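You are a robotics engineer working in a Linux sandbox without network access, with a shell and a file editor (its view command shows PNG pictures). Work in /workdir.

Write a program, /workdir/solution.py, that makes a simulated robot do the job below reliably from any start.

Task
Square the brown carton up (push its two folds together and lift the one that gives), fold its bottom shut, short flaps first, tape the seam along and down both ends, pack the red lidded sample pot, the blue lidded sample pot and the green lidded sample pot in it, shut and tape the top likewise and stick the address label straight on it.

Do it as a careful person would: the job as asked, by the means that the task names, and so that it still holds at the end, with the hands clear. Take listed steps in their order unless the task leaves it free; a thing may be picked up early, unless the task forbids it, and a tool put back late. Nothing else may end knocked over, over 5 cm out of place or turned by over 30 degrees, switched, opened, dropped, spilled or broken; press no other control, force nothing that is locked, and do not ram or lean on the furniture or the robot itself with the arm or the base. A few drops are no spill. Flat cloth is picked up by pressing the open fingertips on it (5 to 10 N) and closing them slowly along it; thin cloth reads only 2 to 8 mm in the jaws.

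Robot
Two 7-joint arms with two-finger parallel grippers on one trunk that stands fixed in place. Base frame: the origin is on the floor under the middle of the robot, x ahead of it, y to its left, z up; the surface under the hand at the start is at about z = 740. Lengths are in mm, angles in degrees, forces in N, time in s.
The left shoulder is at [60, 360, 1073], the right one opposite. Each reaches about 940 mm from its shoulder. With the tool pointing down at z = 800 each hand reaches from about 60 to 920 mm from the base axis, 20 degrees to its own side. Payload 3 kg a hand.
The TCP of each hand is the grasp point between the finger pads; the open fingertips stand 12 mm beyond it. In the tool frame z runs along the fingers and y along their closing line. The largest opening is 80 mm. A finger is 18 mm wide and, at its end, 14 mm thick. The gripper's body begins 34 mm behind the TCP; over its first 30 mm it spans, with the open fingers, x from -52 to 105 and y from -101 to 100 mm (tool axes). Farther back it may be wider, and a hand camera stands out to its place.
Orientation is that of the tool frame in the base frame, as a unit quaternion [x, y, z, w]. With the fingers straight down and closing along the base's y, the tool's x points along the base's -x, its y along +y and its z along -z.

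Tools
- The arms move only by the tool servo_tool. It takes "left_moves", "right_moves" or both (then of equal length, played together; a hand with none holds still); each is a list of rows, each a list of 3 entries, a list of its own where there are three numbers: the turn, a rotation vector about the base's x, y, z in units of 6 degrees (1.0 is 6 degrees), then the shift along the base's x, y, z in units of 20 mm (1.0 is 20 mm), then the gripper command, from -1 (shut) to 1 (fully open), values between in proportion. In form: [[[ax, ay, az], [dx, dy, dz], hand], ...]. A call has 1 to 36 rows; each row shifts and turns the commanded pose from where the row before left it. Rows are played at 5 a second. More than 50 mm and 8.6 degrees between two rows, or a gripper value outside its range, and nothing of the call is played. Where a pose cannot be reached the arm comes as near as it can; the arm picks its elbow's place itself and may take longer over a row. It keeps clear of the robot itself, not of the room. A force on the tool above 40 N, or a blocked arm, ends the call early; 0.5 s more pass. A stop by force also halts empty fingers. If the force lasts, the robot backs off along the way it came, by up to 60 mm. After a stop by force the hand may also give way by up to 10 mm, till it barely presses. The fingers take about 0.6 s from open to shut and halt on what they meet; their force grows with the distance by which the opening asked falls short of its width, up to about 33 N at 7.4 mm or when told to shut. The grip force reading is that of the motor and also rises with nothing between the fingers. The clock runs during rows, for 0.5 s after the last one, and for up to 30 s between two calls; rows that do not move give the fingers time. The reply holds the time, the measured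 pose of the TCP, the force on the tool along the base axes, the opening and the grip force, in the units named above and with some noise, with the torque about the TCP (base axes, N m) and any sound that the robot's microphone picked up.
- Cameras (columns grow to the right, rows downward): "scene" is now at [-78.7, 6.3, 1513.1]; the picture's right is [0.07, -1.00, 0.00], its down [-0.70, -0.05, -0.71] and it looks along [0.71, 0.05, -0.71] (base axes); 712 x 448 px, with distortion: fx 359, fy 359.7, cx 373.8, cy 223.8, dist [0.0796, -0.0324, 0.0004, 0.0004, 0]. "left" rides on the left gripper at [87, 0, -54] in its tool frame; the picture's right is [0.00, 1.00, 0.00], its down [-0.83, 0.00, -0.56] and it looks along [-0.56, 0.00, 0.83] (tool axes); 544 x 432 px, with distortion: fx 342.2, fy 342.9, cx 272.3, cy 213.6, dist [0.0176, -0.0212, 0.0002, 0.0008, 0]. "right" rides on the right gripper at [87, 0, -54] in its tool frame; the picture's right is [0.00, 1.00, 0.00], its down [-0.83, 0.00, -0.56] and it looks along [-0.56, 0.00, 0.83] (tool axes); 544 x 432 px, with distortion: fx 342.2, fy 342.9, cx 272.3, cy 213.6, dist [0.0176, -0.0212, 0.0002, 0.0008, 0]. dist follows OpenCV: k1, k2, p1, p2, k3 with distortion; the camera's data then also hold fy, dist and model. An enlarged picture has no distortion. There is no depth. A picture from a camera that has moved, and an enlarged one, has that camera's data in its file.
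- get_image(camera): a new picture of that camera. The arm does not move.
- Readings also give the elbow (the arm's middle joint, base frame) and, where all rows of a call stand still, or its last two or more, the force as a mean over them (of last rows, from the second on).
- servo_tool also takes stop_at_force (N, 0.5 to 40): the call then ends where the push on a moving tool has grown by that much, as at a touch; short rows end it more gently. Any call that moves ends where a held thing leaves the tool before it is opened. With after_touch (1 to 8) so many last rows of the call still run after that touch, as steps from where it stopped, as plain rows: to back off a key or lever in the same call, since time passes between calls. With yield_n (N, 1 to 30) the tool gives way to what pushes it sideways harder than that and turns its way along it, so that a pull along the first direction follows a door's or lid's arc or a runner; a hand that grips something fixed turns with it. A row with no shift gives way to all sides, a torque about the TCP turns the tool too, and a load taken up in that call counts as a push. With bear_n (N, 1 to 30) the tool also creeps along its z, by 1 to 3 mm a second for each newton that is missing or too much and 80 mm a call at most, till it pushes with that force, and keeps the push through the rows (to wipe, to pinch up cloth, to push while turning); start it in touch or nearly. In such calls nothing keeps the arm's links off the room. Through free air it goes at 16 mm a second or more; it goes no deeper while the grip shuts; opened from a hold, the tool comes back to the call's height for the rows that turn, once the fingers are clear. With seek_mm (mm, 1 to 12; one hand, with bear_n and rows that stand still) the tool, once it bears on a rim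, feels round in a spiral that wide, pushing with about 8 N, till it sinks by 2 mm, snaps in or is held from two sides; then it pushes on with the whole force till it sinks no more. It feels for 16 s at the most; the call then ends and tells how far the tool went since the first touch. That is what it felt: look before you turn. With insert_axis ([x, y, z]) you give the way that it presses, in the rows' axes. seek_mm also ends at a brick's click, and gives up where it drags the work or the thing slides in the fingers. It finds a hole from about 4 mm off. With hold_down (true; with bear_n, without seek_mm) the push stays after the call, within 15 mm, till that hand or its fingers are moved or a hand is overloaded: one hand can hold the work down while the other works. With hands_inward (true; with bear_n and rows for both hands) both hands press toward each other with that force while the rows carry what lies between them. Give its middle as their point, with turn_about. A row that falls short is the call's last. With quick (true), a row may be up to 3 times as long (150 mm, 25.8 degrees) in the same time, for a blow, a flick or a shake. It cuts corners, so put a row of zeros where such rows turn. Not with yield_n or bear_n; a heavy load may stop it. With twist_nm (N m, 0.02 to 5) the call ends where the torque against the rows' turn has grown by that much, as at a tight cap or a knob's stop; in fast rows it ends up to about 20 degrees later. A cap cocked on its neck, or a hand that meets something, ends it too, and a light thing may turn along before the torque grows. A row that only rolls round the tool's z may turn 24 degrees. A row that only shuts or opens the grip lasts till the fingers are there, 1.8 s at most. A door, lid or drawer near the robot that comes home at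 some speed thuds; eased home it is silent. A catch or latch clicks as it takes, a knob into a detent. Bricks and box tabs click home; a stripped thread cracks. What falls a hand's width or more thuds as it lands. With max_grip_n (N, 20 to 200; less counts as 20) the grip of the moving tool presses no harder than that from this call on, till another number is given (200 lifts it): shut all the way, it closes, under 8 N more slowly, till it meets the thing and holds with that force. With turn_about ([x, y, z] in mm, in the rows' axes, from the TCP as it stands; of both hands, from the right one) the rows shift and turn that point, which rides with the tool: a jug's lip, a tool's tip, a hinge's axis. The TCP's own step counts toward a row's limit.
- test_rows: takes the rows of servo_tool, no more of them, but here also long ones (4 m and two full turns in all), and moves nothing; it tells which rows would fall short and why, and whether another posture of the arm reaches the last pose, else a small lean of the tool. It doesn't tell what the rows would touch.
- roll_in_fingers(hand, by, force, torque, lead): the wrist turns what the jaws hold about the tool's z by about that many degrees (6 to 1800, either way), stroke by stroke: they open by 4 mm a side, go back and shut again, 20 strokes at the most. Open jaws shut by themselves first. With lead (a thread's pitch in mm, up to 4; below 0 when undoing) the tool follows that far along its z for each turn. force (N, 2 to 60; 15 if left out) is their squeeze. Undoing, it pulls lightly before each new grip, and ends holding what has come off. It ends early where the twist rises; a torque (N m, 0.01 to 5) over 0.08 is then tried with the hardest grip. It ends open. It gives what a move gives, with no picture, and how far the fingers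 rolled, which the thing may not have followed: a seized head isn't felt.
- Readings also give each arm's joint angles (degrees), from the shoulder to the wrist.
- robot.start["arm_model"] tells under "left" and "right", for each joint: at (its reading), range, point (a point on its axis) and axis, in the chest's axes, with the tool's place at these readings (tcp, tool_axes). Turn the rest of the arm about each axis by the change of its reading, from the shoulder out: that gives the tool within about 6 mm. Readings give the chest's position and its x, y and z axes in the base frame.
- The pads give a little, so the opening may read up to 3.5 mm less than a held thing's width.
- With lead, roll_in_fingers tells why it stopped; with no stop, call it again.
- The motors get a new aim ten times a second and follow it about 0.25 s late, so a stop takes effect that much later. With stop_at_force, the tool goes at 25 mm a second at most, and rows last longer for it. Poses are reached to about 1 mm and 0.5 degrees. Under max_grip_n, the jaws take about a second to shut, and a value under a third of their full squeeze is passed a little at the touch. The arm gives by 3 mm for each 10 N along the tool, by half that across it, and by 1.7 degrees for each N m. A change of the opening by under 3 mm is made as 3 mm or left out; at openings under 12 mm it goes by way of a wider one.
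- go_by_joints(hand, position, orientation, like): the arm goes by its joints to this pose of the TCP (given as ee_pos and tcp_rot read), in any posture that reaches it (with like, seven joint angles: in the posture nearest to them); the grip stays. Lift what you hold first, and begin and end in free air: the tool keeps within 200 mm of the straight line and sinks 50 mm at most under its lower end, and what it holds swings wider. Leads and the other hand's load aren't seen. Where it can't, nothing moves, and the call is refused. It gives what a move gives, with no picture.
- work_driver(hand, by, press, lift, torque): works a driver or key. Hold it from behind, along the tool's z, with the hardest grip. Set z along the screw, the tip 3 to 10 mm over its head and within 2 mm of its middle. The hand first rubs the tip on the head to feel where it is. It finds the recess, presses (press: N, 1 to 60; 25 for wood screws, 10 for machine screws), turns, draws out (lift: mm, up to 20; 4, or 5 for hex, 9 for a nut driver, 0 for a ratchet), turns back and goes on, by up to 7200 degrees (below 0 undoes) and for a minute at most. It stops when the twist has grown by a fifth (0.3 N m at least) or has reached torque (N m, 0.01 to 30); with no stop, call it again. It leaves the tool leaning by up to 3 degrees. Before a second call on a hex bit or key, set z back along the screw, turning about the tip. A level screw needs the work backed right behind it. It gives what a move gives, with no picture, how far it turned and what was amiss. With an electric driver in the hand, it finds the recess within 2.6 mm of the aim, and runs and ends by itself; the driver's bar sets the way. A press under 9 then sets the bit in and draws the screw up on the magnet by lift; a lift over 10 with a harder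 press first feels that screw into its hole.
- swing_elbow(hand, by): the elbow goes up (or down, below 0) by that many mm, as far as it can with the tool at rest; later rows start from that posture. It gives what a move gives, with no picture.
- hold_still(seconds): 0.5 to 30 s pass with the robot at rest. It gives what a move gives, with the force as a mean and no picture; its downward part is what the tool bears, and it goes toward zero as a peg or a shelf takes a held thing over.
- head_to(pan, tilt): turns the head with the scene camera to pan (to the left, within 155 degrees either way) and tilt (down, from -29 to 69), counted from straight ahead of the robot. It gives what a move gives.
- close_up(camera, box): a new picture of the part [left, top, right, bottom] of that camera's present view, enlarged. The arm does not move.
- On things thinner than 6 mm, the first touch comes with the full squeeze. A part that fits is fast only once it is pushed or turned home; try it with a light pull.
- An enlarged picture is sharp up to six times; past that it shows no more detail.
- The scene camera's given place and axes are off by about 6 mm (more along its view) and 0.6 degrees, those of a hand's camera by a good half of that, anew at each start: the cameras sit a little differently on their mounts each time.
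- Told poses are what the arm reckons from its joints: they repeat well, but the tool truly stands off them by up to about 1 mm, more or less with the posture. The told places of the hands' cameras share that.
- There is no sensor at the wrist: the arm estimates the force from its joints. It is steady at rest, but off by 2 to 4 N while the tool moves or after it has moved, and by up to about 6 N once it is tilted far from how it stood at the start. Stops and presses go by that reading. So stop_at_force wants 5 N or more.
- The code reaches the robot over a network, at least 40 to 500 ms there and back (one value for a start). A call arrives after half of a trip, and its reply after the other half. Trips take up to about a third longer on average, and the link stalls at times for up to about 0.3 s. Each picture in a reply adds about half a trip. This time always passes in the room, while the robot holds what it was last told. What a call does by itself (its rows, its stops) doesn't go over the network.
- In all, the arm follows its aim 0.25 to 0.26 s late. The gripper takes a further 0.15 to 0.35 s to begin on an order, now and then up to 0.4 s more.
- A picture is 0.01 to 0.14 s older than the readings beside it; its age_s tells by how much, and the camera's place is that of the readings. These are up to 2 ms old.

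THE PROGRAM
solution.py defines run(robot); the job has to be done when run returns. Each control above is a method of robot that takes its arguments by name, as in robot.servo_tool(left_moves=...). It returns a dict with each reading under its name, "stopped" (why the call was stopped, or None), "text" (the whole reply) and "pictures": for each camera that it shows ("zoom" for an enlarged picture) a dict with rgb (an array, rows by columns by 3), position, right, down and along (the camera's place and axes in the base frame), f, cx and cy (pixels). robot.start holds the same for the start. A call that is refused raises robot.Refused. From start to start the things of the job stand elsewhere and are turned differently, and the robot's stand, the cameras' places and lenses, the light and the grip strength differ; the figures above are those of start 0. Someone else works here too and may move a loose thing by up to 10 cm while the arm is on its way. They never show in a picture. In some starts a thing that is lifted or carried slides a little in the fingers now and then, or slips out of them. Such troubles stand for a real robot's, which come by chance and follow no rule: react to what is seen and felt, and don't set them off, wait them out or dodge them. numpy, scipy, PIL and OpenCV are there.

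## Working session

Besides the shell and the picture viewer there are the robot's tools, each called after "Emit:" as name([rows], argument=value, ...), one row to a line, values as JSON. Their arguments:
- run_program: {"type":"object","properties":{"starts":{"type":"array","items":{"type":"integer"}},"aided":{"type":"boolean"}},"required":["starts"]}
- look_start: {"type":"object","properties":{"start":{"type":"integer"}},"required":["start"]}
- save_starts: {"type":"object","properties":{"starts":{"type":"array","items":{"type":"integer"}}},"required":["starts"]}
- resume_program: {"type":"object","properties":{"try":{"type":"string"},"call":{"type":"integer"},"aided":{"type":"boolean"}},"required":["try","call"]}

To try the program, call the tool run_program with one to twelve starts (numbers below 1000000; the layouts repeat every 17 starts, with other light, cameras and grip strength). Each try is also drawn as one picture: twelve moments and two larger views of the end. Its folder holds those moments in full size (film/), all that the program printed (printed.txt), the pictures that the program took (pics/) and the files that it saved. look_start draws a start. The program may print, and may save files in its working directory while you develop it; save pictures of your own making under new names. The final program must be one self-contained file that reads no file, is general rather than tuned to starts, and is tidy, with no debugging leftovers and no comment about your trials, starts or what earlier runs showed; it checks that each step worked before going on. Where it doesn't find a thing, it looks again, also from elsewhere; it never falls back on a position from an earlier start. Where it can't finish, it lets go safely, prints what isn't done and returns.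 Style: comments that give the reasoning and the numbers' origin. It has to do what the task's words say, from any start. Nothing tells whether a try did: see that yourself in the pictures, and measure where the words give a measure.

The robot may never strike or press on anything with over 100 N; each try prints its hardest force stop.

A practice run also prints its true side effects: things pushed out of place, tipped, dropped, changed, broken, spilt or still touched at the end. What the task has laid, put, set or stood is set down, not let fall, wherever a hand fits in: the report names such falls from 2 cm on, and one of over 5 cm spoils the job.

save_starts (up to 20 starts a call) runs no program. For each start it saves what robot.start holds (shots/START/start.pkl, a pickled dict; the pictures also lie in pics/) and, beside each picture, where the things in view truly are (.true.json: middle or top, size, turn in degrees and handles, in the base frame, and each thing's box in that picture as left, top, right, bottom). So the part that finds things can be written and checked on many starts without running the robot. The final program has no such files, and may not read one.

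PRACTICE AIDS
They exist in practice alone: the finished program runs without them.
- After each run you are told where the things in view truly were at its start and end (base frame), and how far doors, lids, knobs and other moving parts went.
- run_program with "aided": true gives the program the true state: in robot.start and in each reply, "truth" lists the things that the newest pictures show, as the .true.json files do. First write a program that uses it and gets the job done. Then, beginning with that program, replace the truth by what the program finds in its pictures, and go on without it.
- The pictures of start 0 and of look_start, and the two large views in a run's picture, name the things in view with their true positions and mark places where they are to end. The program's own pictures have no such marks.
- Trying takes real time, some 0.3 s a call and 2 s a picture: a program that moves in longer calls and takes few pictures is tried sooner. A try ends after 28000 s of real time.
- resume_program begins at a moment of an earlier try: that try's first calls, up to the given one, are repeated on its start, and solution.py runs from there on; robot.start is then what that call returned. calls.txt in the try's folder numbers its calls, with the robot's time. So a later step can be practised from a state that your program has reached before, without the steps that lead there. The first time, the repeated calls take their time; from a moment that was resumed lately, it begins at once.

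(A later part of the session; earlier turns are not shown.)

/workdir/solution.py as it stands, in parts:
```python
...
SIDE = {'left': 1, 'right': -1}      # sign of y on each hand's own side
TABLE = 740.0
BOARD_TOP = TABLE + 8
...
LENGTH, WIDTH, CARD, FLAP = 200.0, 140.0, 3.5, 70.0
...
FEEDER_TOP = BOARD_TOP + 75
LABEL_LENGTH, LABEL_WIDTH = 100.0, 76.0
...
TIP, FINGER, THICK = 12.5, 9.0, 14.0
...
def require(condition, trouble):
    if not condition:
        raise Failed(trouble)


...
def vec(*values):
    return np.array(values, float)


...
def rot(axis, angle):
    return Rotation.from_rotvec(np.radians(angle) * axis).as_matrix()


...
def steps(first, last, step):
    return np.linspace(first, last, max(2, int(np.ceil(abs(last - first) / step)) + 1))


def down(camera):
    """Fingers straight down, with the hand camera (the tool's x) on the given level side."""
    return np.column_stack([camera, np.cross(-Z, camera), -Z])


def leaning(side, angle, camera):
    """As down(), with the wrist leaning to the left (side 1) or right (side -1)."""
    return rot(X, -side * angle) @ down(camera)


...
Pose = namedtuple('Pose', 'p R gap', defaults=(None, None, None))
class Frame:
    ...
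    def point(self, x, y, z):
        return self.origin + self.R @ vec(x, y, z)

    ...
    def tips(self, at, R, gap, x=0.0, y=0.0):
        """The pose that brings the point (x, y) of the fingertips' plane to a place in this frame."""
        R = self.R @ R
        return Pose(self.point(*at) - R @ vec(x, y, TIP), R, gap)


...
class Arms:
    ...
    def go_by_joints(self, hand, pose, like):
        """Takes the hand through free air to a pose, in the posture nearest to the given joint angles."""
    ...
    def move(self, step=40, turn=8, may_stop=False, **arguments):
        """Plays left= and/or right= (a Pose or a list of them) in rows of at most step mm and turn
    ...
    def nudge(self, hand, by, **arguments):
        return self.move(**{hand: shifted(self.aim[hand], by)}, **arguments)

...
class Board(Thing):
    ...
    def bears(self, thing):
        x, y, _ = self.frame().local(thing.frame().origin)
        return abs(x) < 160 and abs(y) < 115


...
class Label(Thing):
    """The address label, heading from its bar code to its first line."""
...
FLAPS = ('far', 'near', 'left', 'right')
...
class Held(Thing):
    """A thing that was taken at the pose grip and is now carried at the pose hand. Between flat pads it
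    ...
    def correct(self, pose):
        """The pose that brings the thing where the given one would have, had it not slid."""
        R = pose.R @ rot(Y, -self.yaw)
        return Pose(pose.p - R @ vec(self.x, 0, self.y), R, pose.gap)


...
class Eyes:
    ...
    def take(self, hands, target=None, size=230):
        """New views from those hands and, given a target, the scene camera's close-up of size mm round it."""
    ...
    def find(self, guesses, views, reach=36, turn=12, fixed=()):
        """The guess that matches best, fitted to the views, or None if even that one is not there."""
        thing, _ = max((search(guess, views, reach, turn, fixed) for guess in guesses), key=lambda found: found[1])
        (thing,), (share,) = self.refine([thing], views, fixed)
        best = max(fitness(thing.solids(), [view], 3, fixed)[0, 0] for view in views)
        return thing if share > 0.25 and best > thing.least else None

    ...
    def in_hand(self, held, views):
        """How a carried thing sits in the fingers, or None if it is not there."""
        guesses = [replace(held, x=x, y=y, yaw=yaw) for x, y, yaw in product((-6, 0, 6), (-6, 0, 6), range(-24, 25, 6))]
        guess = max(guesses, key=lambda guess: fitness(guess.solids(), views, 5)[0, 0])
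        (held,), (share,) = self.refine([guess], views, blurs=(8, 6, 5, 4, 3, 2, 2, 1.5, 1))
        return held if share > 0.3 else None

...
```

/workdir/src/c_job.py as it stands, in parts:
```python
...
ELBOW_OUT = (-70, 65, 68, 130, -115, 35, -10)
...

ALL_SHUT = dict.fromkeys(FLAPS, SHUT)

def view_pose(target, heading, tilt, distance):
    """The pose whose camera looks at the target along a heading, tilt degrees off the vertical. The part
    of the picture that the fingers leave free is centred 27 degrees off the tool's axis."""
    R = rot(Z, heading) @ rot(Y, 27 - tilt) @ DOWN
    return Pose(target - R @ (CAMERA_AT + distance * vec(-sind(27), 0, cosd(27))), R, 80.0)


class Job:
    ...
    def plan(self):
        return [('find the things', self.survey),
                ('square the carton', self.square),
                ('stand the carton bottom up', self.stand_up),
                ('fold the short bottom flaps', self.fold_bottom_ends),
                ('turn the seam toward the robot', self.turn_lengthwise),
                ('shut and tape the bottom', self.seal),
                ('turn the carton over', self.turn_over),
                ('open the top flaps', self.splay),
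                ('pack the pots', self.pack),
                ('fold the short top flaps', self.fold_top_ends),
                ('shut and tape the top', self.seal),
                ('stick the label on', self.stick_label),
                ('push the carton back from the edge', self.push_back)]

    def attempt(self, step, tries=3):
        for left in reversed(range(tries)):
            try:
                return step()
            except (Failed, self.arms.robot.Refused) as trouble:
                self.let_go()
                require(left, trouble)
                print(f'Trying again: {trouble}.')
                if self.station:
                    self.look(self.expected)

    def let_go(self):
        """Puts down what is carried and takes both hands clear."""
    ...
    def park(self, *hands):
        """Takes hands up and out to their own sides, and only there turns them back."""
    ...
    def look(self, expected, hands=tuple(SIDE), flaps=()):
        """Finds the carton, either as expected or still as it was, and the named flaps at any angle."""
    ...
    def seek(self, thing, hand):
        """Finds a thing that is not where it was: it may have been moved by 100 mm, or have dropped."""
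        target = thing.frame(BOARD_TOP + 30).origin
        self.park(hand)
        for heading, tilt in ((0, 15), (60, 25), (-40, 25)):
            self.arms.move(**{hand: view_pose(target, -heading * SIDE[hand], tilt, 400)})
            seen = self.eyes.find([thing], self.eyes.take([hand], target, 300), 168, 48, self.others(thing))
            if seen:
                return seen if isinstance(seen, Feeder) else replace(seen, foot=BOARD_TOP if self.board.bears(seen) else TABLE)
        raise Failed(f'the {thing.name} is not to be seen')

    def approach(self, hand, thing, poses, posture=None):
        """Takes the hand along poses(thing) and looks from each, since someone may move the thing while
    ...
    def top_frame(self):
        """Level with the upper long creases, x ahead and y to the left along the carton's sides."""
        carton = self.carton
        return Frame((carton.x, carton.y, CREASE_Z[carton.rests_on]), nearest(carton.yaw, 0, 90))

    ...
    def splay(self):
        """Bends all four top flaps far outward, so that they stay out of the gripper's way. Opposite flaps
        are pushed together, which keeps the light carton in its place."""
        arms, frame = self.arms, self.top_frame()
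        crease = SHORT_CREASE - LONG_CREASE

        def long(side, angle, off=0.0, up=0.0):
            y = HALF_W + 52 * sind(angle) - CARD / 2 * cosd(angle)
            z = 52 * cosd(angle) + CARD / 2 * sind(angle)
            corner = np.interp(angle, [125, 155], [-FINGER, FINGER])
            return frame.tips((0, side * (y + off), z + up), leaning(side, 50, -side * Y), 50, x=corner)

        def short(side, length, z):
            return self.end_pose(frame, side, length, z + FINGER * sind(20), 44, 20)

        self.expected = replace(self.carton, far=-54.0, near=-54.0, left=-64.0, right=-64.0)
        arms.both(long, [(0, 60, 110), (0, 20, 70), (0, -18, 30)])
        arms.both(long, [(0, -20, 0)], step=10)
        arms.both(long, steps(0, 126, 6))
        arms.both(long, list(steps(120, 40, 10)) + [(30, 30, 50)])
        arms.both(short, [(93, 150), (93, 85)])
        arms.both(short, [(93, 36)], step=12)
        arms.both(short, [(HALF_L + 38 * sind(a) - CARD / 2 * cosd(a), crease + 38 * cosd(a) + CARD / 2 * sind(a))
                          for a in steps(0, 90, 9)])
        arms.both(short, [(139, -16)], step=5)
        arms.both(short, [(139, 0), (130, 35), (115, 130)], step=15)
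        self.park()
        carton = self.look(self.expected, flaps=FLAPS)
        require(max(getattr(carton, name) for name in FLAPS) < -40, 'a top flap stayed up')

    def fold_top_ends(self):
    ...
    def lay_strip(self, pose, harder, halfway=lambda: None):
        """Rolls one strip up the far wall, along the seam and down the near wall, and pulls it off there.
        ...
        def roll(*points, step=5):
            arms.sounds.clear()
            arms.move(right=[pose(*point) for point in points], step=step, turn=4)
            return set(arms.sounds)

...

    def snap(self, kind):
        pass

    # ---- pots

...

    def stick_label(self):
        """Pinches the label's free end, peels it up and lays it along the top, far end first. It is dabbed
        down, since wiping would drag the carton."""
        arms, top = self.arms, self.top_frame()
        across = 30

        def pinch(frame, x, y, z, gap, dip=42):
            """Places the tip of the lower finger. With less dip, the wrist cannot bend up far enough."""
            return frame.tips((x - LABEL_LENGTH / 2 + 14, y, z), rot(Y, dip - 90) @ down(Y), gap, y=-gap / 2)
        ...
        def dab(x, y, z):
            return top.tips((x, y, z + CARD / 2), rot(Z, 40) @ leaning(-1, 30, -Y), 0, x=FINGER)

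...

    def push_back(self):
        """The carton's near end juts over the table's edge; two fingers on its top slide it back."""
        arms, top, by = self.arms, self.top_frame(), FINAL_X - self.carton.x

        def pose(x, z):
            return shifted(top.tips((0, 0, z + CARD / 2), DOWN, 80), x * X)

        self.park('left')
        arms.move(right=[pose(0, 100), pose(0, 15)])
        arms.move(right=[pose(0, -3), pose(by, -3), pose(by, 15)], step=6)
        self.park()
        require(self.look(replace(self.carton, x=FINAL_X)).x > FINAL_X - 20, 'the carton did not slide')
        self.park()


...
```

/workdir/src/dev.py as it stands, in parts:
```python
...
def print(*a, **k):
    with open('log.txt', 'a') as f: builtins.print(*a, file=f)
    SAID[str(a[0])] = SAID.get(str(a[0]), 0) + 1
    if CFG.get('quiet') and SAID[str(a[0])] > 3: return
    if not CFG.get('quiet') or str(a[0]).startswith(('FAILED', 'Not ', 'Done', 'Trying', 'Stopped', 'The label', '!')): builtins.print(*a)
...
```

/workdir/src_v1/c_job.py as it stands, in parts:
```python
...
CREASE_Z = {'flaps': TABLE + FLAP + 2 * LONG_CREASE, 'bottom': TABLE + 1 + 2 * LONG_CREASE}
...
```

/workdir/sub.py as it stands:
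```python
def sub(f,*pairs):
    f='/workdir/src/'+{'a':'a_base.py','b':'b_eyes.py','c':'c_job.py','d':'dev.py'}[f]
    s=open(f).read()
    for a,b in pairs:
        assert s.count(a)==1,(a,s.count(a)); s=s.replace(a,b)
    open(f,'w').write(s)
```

```bash
cd /workdir && sed -n 197,255p src/b_eyes.py; sed -n 283,511p src/b_eyes.py
```

```text
def hidden(points, eye, solids):
    """Which of the points a solid hides from the eye. Solids are shrunk by 0.3 mm to spare their own edges."""
    found = np.zeros(len(points), bool)
    for solid in solids:
        sizes = np.linalg.norm(solid.axes, axis=0)
        inverse = np.linalg.inv(solid.axes * np.maximum(sizes - 0.3, 0.01) / sizes).T
        start, ray = (points - solid.centre) @ inverse, (eye - points) @ inverse + 1e-9
        enter, leave = np.sort([(-1 - start) / ray, (1 - start) / ray], axis=0)
        if solid.round:
            a, b, c = ((p[:, :2] * q[:, :2]).sum(1) for p, q in ((ray, ray), (start, ray), (start, start)))
            root = np.sqrt(np.maximum(b * b - a * (c - 1), 0))
            enter[:, 0], leave[:, 0] = (-b - root) / a, (-b + root) / a
        found |= np.maximum(enter.max(1), 0) < np.minimum(leave.min(1), 1)
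    return found


class Marks:
    """Points on a shape's edges (with their directions) or faces, which follow the shape as it changes."""

    def __init__(self, solids, spacing, faces=False):
        marks = []
        for index, solid in enumerate(solids):
            counts = np.round(2 * np.linalg.norm(solid.axes, axis=0) / spacing).astype(int)
            for at, way in (self._on_faces if faces else self._on_edges)(solid, counts):
                marks.append((index, at, way))
        self.index, self.at, self.way = (np.array(column) for column in zip(*marks))

    @staticmethod
    def _spread(count):
        return (np.arange(count) + 0.5) / count * 2 - 1 if count else ()

    def _on_edges(self, solid, counts):
        if solid.round:
            for angle, z in product(180 * self._spread(3 * counts[0]), (-1, 1)):
                yield (cosd(angle), sind(angle), z), (-sind(angle), cosd(angle), 0)
            return
        for axis in range(3):
            for a, b, c in product(self._spread(counts[axis]), (-1, 1), (-1, 1)):
                yield np.roll((a, b, c), axis), np.eye(3)[axis]

    def _on_faces(self, solid, counts):
        for axis in (2,) if solid.round else range(3):
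            for a, b, c in product((-1, 1), *(self._spread(counts[(axis + k) % 3]) for k in (1, 2))):
                if not solid.round or np.hypot(b, c) < 0.95:
                    yield np.roll((a, b, c), axis), X

    def on(self, solids):
        centres, axes = (np.array([solid[k] for solid in solids])[self.index] for k in (0, 1))
        ways = np.einsum('nij,nj->ni', axes, self.way)
        return centres + np.einsum('nij,nj->ni', axes, self.at), ways / np.linalg.norm(ways, axis=1)[:, None]


# ---------------------------------------------------------------------------------------- pictures

# Hue, its allowed spread and least chroma in CIE Lab; wide, since light and colour cast vary and lids glare.
COLOURS = {'brown': (90, 30, 11), 'blue': (268, 40, 5), 'red': (35, 35, 7), 'green': (145, 32, 7)}
CAMERAS = ('left', 'right', 'scene')


    def local(self, points):
        """Points in the camera's axes, corrected for how it sits on its mount."""
        seen = (points - self.eye) @ self.axes.T - self.mount[:3]
        return seen - np.cross(np.radians(self.mount[3:]), seen)

    def pixels(self, seen):
        return self.centre + self.focal * seen[..., :2] / np.maximum(seen[..., 2:], 1)

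    def project(self, points):
        return self.pixels(self.local(points))

    def normals(self, points, ways):
        along = self.project(points + ways) - self.project(points)
        return along[:, ::-1] * (1, -1) / (np.linalg.norm(along, axis=1)[:, None] + 1e-9)

    def inside(self, pixels):
        u, v = pixels[..., 0], pixels[..., 1]
        return (u > 5) & (v > 5) & (u < self.size[0] - 6) & (v < self.size[1] - 6)

    def shows(self, points, solids):
        shown = self.inside(self.project(points))
        shown[shown] = ~hidden(points[shown], self.eye, solids + self.blocks)
        return shown

    def edge_map(self, blur):
        """For each direction, how much nearer a pixel is to such an edge than its surroundings are."""
        if self._distances is None:
            xx, xy, yy = cv2.split(self.slopes)
            angle, contrast = np.arctan2(2 * xy, xx - yy) / 2, np.sqrt(xx + yy) / self.grain * 20
            dx, dy = (np.int16(contrast * part) for part in (np.cos(angle), np.sin(angle)))
            edges = cv2.Canny(dx, dy, 40, 70, L2gradient=True) > 0
            self._distances = [
                cv2.distanceTransform(np.uint8(~edges | (abs(nearest(np.degrees(angle), way, 180) - way) > 20)),
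                                      cv2.DIST_L2, 3) for way in np.arange(self.BINS) * 180 / self.BINS]
        if blur not in self._maps:
            near = [np.exp(-0.5 * (np.minimum(distance, 5 * blur) / blur) ** 2) for distance in self._distances]
            self._maps[blur] = np.array([m - 0.7 * cv2.blur(m, (8 * blur + 9,) * 2) for m in near], np.float16)
        return self._maps[blur]

    def colour_map(self, colour):
        """From 0 to 1, how much each pixel has that colour."""
        if colour not in self._maps:
            light, a, b = cv2.split(self.lab)
            chroma = np.hypot(a, b)
            if colour == 'white':
                match = np.clip((light - 50) / 15, 0, 1) * np.clip((16 - chroma) / 6, 0, 1)
            else:
                hue, spread, least = COLOURS[colour]
                off = abs(nearest(np.degrees(np.arctan2(b, a)), hue, 360) - hue)
                match = np.clip((spread - off) / 10, 0, 1) * np.clip((chroma - least) / 6, 0, 1)
            self._maps[colour] = match
        return self._maps[colour]

    def edges_near(self, pixels, normals, blur):
        """How far along its normal each pixel is from an edge that runs its way, and how sure that is."""
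        reach = int(2.5 * blur + 2)
        shifts = np.arange(-reach, reach + 1)
        at = np.float32(pixels[:, None] + shifts[:, None] * normals[:, None])
        xx, xy, yy = np.moveaxis(cv2.remap(self.slopes, at[..., 0], at[..., 1], cv2.INTER_LINEAR), 2, 0)
        u, v = normals[:, :1], normals[:, 1:]
        across = np.maximum(u * u * xx + 2 * u * v * xy + v * v * yy, 0)
        contrast = np.sqrt(across) / self.grain
        before, here, after = contrast[:, :-2], contrast[:, 1:-1], contrast[:, 2:]
        peak = (here > before) & (here >= after)
        offsets = shifts[1:-1] + peak * (after - before) / (2 * np.maximum(2 * here - before - after, 1e-6))
        aligned = (across / (xx + yy + 1e-9))[:, 1:-1] ** 6
        weights = peak * aligned * here ** 2 / (here ** 2 + 9) * np.exp(-0.5 * (offsets / blur) ** 2)
        total = weights.sum(1)
        return (weights * offsets).sum(1) / (total + 1e-9), np.minimum(total, 1)


def fitness(solids, views, blur_mm, fixed=(), shifts=np.zeros((1, 3)), turns=(0,), pivot=np.zeros(3)):
    """How well the solids match the views in edges and colour, for each turn about the pivot (rows) and
    each shift (columns). The fixed solids only hide them."""
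    size = max(np.linalg.norm(solid.axes) for solid in solids)
    edges, faces = Marks(solids, size / 6), Marks(solids, size / 4, faces=True)
    colours = np.array([solid.colour or '' for solid in solids])[faces.index]
    score = np.zeros((len(turns), len(shifts)))
    for view in views:
        moved = np.float32(view.local(pivot + shifts) - view.local(pivot))[:, None]
        blur = int(np.clip(round(blur_mm * view.focal[0] / np.linalg.norm(solids[0].centre - view.eye)), 1, 16))
        for marks in (edges, faces):
            points, ways = marks.on(solids)
            shown = ~hidden(points, view.eye, solids + list(fixed))
            if marks is faces:
                shown &= colours != ''
            if not shown.any():
                continue
            if marks is faces:
                names, layer = np.unique(colours[shown], return_inverse=True)
                maps = np.array([view.colour_map(name) for name in names]) * 0.4
            else:
                maps = view.edge_map(blur)
            for row, turn in enumerate(turns):
                R = rot(Z, turn)
                turned = (points[shown] - pivot) @ R.T + pivot
                if marks is edges:
                    u, v = view.normals(turned, ways[shown] @ R.T).T
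                    layer = np.round(np.arctan2(v, u) / np.pi * view.BINS).astype(int) % view.BINS
                pixels = view.pixels(np.float32(view.local(turned)) + moved)
                inside = view.inside(pixels)
                u, v = np.moveaxis((pixels * inside[..., None] + 0.5).astype(np.int32), 2, 0)
                score[row] += (maps[layer, v, u] * inside).mean(1, dtype=np.float32)
    return score / len(views)


def search(guess, views, reach, turn=0.0, fixed=()):
    """The best match within reach (along x and y) and turn of the guess: a coarse grid first, then a
    fine one round each of its three best places. Returns the thing and its fitness."""
    def tried(thing, reach, turn, step):
        xs, ys = (np.arange(-int(r / step), int(r / step) + 1) * step for r in np.broadcast_to(reach, 2))
        shifts = np.array(list(product(xs, ys, [0])))
        turns = steps(-turn, turn, step / 2) if turn and 'yaw' in thing.freedoms else [0.0]
        score = fitness(thing.solids(), views, 0.8 * step, fixed, shifts, turns, thing.frame().origin)
        while True:
            row, column = np.unravel_index(score.argmax(), score.shape)
            dx, dy, _ = shifts[column]
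            yield replace(thing, x=thing.x + dx, y=thing.y + dy, yaw=thing.yaw + turns[row]), score.max()
            score[:, np.linalg.norm(shifts - shifts[column], axis=1) < 2.5 * step] = -1

    step = 6.0 if isinstance(guess, Pot) else 12.0
    coarse = tried(guess, reach, turn, step)
    return max((next(tried(next(coarse)[0], step, min(turn, step / 2), step / 4)) for _ in range(3)),
               key=lambda found: found[1])


def flap_angle(carton, name, views):
    """The angle at which that flap matches best. Other edges of the carton can pass for a flap's, so an
    angle far from the expected one has to win by a margin."""
    def match(angle):
        solids = replace(carton, **{name: angle}).solids()
        flap = solids.pop(3 * ('right', 'far', 'left', 'near').index(name) + 1)
        return fitness([flap], views, 3, solids)[0, 0] + 0.15 * np.exp(-((angle - getattr(carton, name)) / 20) ** 2)

    return max(np.arange(-90, SHUT + 1, 6), key=match)


class Eyes:
    """Finds things by fitting their edges to pictures, and learns on the way how the cameras sit."""

    def __init__(self, arms):
        self.arms, self.scene = arms, None
        self.mounts = np.zeros((len(CAMERAS), 6))
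        # The stated errors of the cameras' places and axes, as an information matrix.
        errors = np.array([[3, 3, 4, .3, .3, .3]] * 2 + [[5, 5, 9, .5, .5, .5]])
        self.known = np.diag(errors.ravel() ** -2.0)

    def view(self, camera, picture):
        blocks = [solid for hand in SIDE if hand != camera for solid in arm_solids(self.arms, hand)]
        return View(camera, picture, self.mounts[CAMERAS.index(camera)], blocks)

    def take(self, hands, target=None, size=230):
        """New views from those hands and, given a target, the scene camera's close-up of size mm round it."""
        robot = self.arms.robot
        views = [self.view(hand, robot.get_image(camera=hand)['pictures'][hand]) for hand in hands]
        if target is not None:
            scene = self.scene = self.scene or self.view('scene', robot.get_image(camera='scene')['pictures']['scene'])
            centre, half = scene.project(target), size * scene.focal / scene.local(target)[2] * (1, 0.75)
            box = np.clip([centre - half, centre + half], 0, scene.size).astype(int).ravel().tolist()
            views.append(self.view('scene', robot.close_up(camera='scene', box=box)['pictures']['zoom']))
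        return views

    def find(self, guesses, views, reach=36, turn=12, fixed=()):
        """The guess that matches best, fitted to the views, or None if even that one is not there."""
        thing, _ = max((search(guess, views, reach, turn, fixed) for guess in guesses), key=lambda found: found[1])
        (thing,), (share,) = self.refine([thing], views, fixed)
        best = max(fitness(thing.solids(), [view], 3, fixed)[0, 0] for view in views)
        return thing if share > 0.25 and best > thing.least else None

    def still_there(self, thing, views, fixed=()):
        """Whether the thing is where it was, from views that may show only a part of it."""
        (seen,), (share,) = self.refine([thing], views, fixed)
        return share > 0.3 and seen.apart(thing) < 8

    def in_hand(self, held, views):
        """How a carried thing sits in the fingers, or None if it is not there."""
        guesses = [replace(held, x=x, y=y, yaw=yaw) for x, y, yaw in product((-6, 0, 6), (-6, 0, 6), range(-24, 25, 6))]
        guess = max(guesses, key=lambda guess: fitness(guess.solids(), views, 5)[0, 0])
        (held,), (share,) = self.refine([guess], views, blurs=(8, 6, 5, 4, 3, 2, 2, 1.5, 1))
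        return held if share > 0.3 else None

    def refine(self, things, views, fixed=(), blurs=(5, 4, 3, 3, 2, 2, 1.5, 1, 1), learn=False):
        """Pulls the things' edges onto the nearest edges in the views (Gauss-Newton, with the search
        narrowing). Returns the things and the share of each one's edges that were found."""
        things = list(things)
        free = [(index, name) for index, thing in enumerate(things) for name in thing.freedoms]
        size = len(free) + self.mounts.size
        mounts = self.mounts.copy()
        marks = [Marks(thing.solids(), 9 if isinstance(thing, Carton) else 4) for thing in things]
        for blur in blurs:
            shapes = [thing.solids() for thing in things]
            normal, pull = np.zeros((size, size)), np.zeros(size)
            found, sought = np.zeros(len(things)), np.zeros(len(things))
            for index, thing in enumerate(things):
                points, ways = marks[index].on(shapes[index])
                nudged = {column: marks[index].on(replace(thing, **{name: getattr(thing, name) + 0.1}).solids())[0]
                          for column, (owner, name) in enumerate(free) if owner == index}
                for view in views:
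                    shown = view.shows(points, sum(shapes, list(fixed)))
                    if shown.sum() < 5:
                        continue
                    seen, normals = view.local(points[shown]), view.normals(points[shown], ways[shown])
                    pixels, scale = view.pixels(seen), max(1.0, view.focal[0] / 700)
                    offsets, weights = view.edges_near(pixels, normals, blur * scale)
                    changed = {column: view.local(others[shown]) for column, others in nudged.items()}
                    changes = [*np.eye(3), *(np.cross(np.radians(axis), seen) for axis in np.eye(3))]
                    for column, change in enumerate(changes, len(free) + 6 * CAMERAS.index(view.camera)):
                        changed[column] = seen - 0.1 * change
                    slopes = np.zeros((len(pixels), size))
                    for column, others in changed.items():
                        slopes[:, column] = ((view.pixels(others) - pixels) * normals).sum(1) / 0.1
                    found[index] += weights.sum()
                    sought[index] += len(weights)
                    # Neighbouring marks err alike, so a view counts as no more than 25 readings good to a pixel.
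                    weights = weights * min(0.3, 25 / len(weights)) / scale ** 2
                    normal += slopes.T @ (slopes * weights[:, None])
                    pull += slopes.T @ (offsets * weights)
            normal += np.diag([0.02] * len(free) + [0] * self.mounts.size)
            normal[len(free):, len(free):] += self.known
            pull[len(free):] -= self.known @ (self.mounts - mounts).ravel()
            step = np.linalg.solve(normal, pull)
            for (index, name), change in zip(free, step):
                things[index] = replace(things[index], **{name: getattr(things[index], name) + change})
            self.mounts += step[len(free):].reshape(self.mounts.shape)
        if learn:
            self.known = np.linalg.inv(np.linalg.inv(normal)[len(free):, len(free):])
        else:
            self.mounts[:] = mounts
        return things, found / np.maximum(sought, 30)
```

```bash
cd /workdir && python3 - <<'P'
from sub import sub
s=open('src/c_job.py').read()
i=s.index("    def stick_label(self):"); j=s.index("    def push_back(self):")
new='''    def dab(self, x, y, z):
        """The right hand's shut fingertips over the top, leaning away from the left hand."""
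        return self.top_frame().tips((x, y, z + CARD / 2), rot(Z, 40) @ leaning(-1, 30, -Y), 0, x=FINGER)

    def lay_label(self):
        """Pinches the label's free end, peels it up and lays it along the top, far end first. The right
        hand pins that end down, so that the label stays behind when the left one lets go."""
        arms, top = self.arms, self.top_frame()

        def pinch(frame, x, y, z, gap, dip=42):
            """Places the tip of the lower finger, which takes 14 mm of the 30 that jut out of the feeder.
            With less dip, the wrist cannot bend up far enough."""
            return frame.tips((x - LABEL_LENGTH / 2 + 14, y, z), rot(Y, dip - 90) @ down(Y), gap, y=-gap / 2)

        def poses(feeder):
            frame = feeder.frame(FEEDER_TOP)
            return [view_pose(frame.origin, feeder.yaw, 12, 300), view_pose(frame.origin, feeder.yaw, 12, 190),
                    pinch(frame, -60, 0, 6, 50)]

        def lay(x, z, gap=0):
            return held.correct(pinch(top, x, LABEL_ASIDE, z, gap, 45))

        def back_on_feeder():
            arms.nudge('left', 100 * Z)
            arms.move(left=[pinch(feeder, 10, 0, 170, 0), pinch(feeder, 0, 0, 20, 0)], step=20)
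            arms.move(left=[pinch(feeder, 0, 0, 10, 30)] * 3 + [pinch(feeder, -60, 0, 20, 30)], step=10)

        self.park()
        self.feeder = self.approach('left', self.feeder, poses, ELBOW_OUT)
        feeder = self.feeder.frame(FEEDER_TOP)
        arms.move(left=[pinch(feeder, -30, 0, -15, 34), pinch(feeder, -3, 0, -15, 34)], step=10)
        # The lower finger rises almost straight up as the jaws shut; on its own slant it would shove the feeder.
        arms.move(left=[pinch(feeder, 4 - 7 * part, 0, 11 - 26 * part, 34 * part) for part in steps(1, 0, 0.125)[1:]])
        arms.move(left=Pose(gap=0))
        self.release = back_on_feeder
        arms.move(left=pinch(feeder, 6, 0, 35, 0), step=5)
        arms.move(left=pinch(feeder, 10, 0, 170, 0), step=15)
        # In the fingers it points along them and droops by about 7 degrees.
        held = Held(0, 0, 0, self.feeder.label(), pinch(feeder, 0, 0, 0, 0, -7))
        arms.go_by_joints('left', lay(8, 150), ELBOW_OUT)
        for heading, tilt in ((150, 35), (120, 45)):
            arms.move(left=lay(8, 120), right=view_pose(top.point(-10, LABEL_ASIDE, 80), heading, tilt, 260), step=25)
            seen = self.eyes.in_hand(replace(held, hand=arms.aim['left']), self.eyes.take(['right']))
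            if seen:
                break
        require(seen, 'the label is not in the hand')
        held = seen
        arms.move(left=lay(8, 70), right=self.dab(80, -110, 120), step=15)
        self.release = None
        arms.move(left=[lay(8, 36), lay(4, 25), lay(1, 19)], step=5)
        arms.move(right=self.dab(38, 12, 25), step=25)
        arms.move(right=self.dab(38, 12, -4), step=5)       # about 9 N
        arms.move(left=[lay(-3, 16, 10)] * 3 + [lay(-19, 18, 10), lay(-33, 26, 10)], step=4)
        arms.move(left=lay(-60, 90, 10), step=20)

    def press_label(self):
        """Dabs the label down from end to end, since wiping would drag the carton, and measures how it lies."""
        arms = self.arms
        self.park('left')
        arms.move(right=self.dab(38, 12, 12), step=8)
        arms.move(right=[self.dab(x, LABEL_ASIDE, z) for x in (38, 12, -12, -38) for z in (12, -4, -4, -4, 12)], step=6)
        arms.move(right=self.dab(0, -60, 100))
        carton = self.look(self.carton)
        guess = Label(carton.x, carton.y, carton.yaw, CREASE_Z['bottom'] + CARD / 2)
        label = self.eyes.find([guess], self.eyes.take(SIDE), 60, 30)
        require(label, 'the label is not on the carton')
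        print(f'The label lies {abs(label.yaw - carton.yaw):.0f} degrees off the line of the carton.')

'''
s=s[:i]+new+s[j:]
import re
s=re.sub(r" +self\.snap\('[a-z ]+'\)\n","",s).replace("    def snap(self, kind):\n        pass\n\n","")
open('src/c_job.py','w').write(s)
sub('c',
("                ('stick the label on', self.stick_label),\n","                ('lay the label on', self.lay_label),\n                ('press the label down', self.press_label),\n"),
("ALL_SHUT = dict","# The leaflet shows the label beside the middle of the top; this far aside, it ends 5 mm inside the edge.\nLABEL_ASIDE = 30.0\n\nALL_SHUT = dict"),
("                    self.look(self.expected)\n\n    def let_go","                    self.look(self.expected, flaps=FLAPS)\n\n    def let_go"),
('''                return seen if isinstance(seen, Feeder) else replace(seen, foot=BOARD_TOP if self.board.bears(seen) else TABLE)
''','''                foot = BOARD_TOP if self.board.bears(seen) else TABLE
                return seen if isinstance(seen, Feeder) else replace(seen, foot=foot)
'''))
m=open('mk').read()
if 'SNAPS' not in m:
    m=m.replace("if 'final' not in a: src+=open('src/dev.py').read()","""SNAPS={'self.release = return_gun':'gun lifted','arms.move(right=[Pose(vec(650, grip.p[1] + 60, aside.p[2])), aside])':'gun aside','heard[1] |= roll((30, 9, -10))':'gun mid','or self.lay_strip(pose, 2)':'gun end','Pose(R=frame.R @ tilted @ R)])':'pot held'}
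if 'final' not in a:
    for k,v in SNAPS.items(): assert src.count(k)==1,k; src=src.replace(k,k+'; self.snap(%r)'%v)
    src+=open('src/dev.py').read()""")
    open('mk','w').write(m)
P
./mk final; awk 'length>120{print FILENAME": "FNR": "length}' src/[abc]_*.py; python3 -m pyflakes solution.py 2>&1 | head; wc solution.py; python3 -c "import solution"; ./mk quiet
```

```text
src/c_job.py: 210: 121
src/c_job.py: 461: 121
src/c_job.py: 730: 121
python3.13: No module named pyflakes
 1587 10131 81057 solution.py
```

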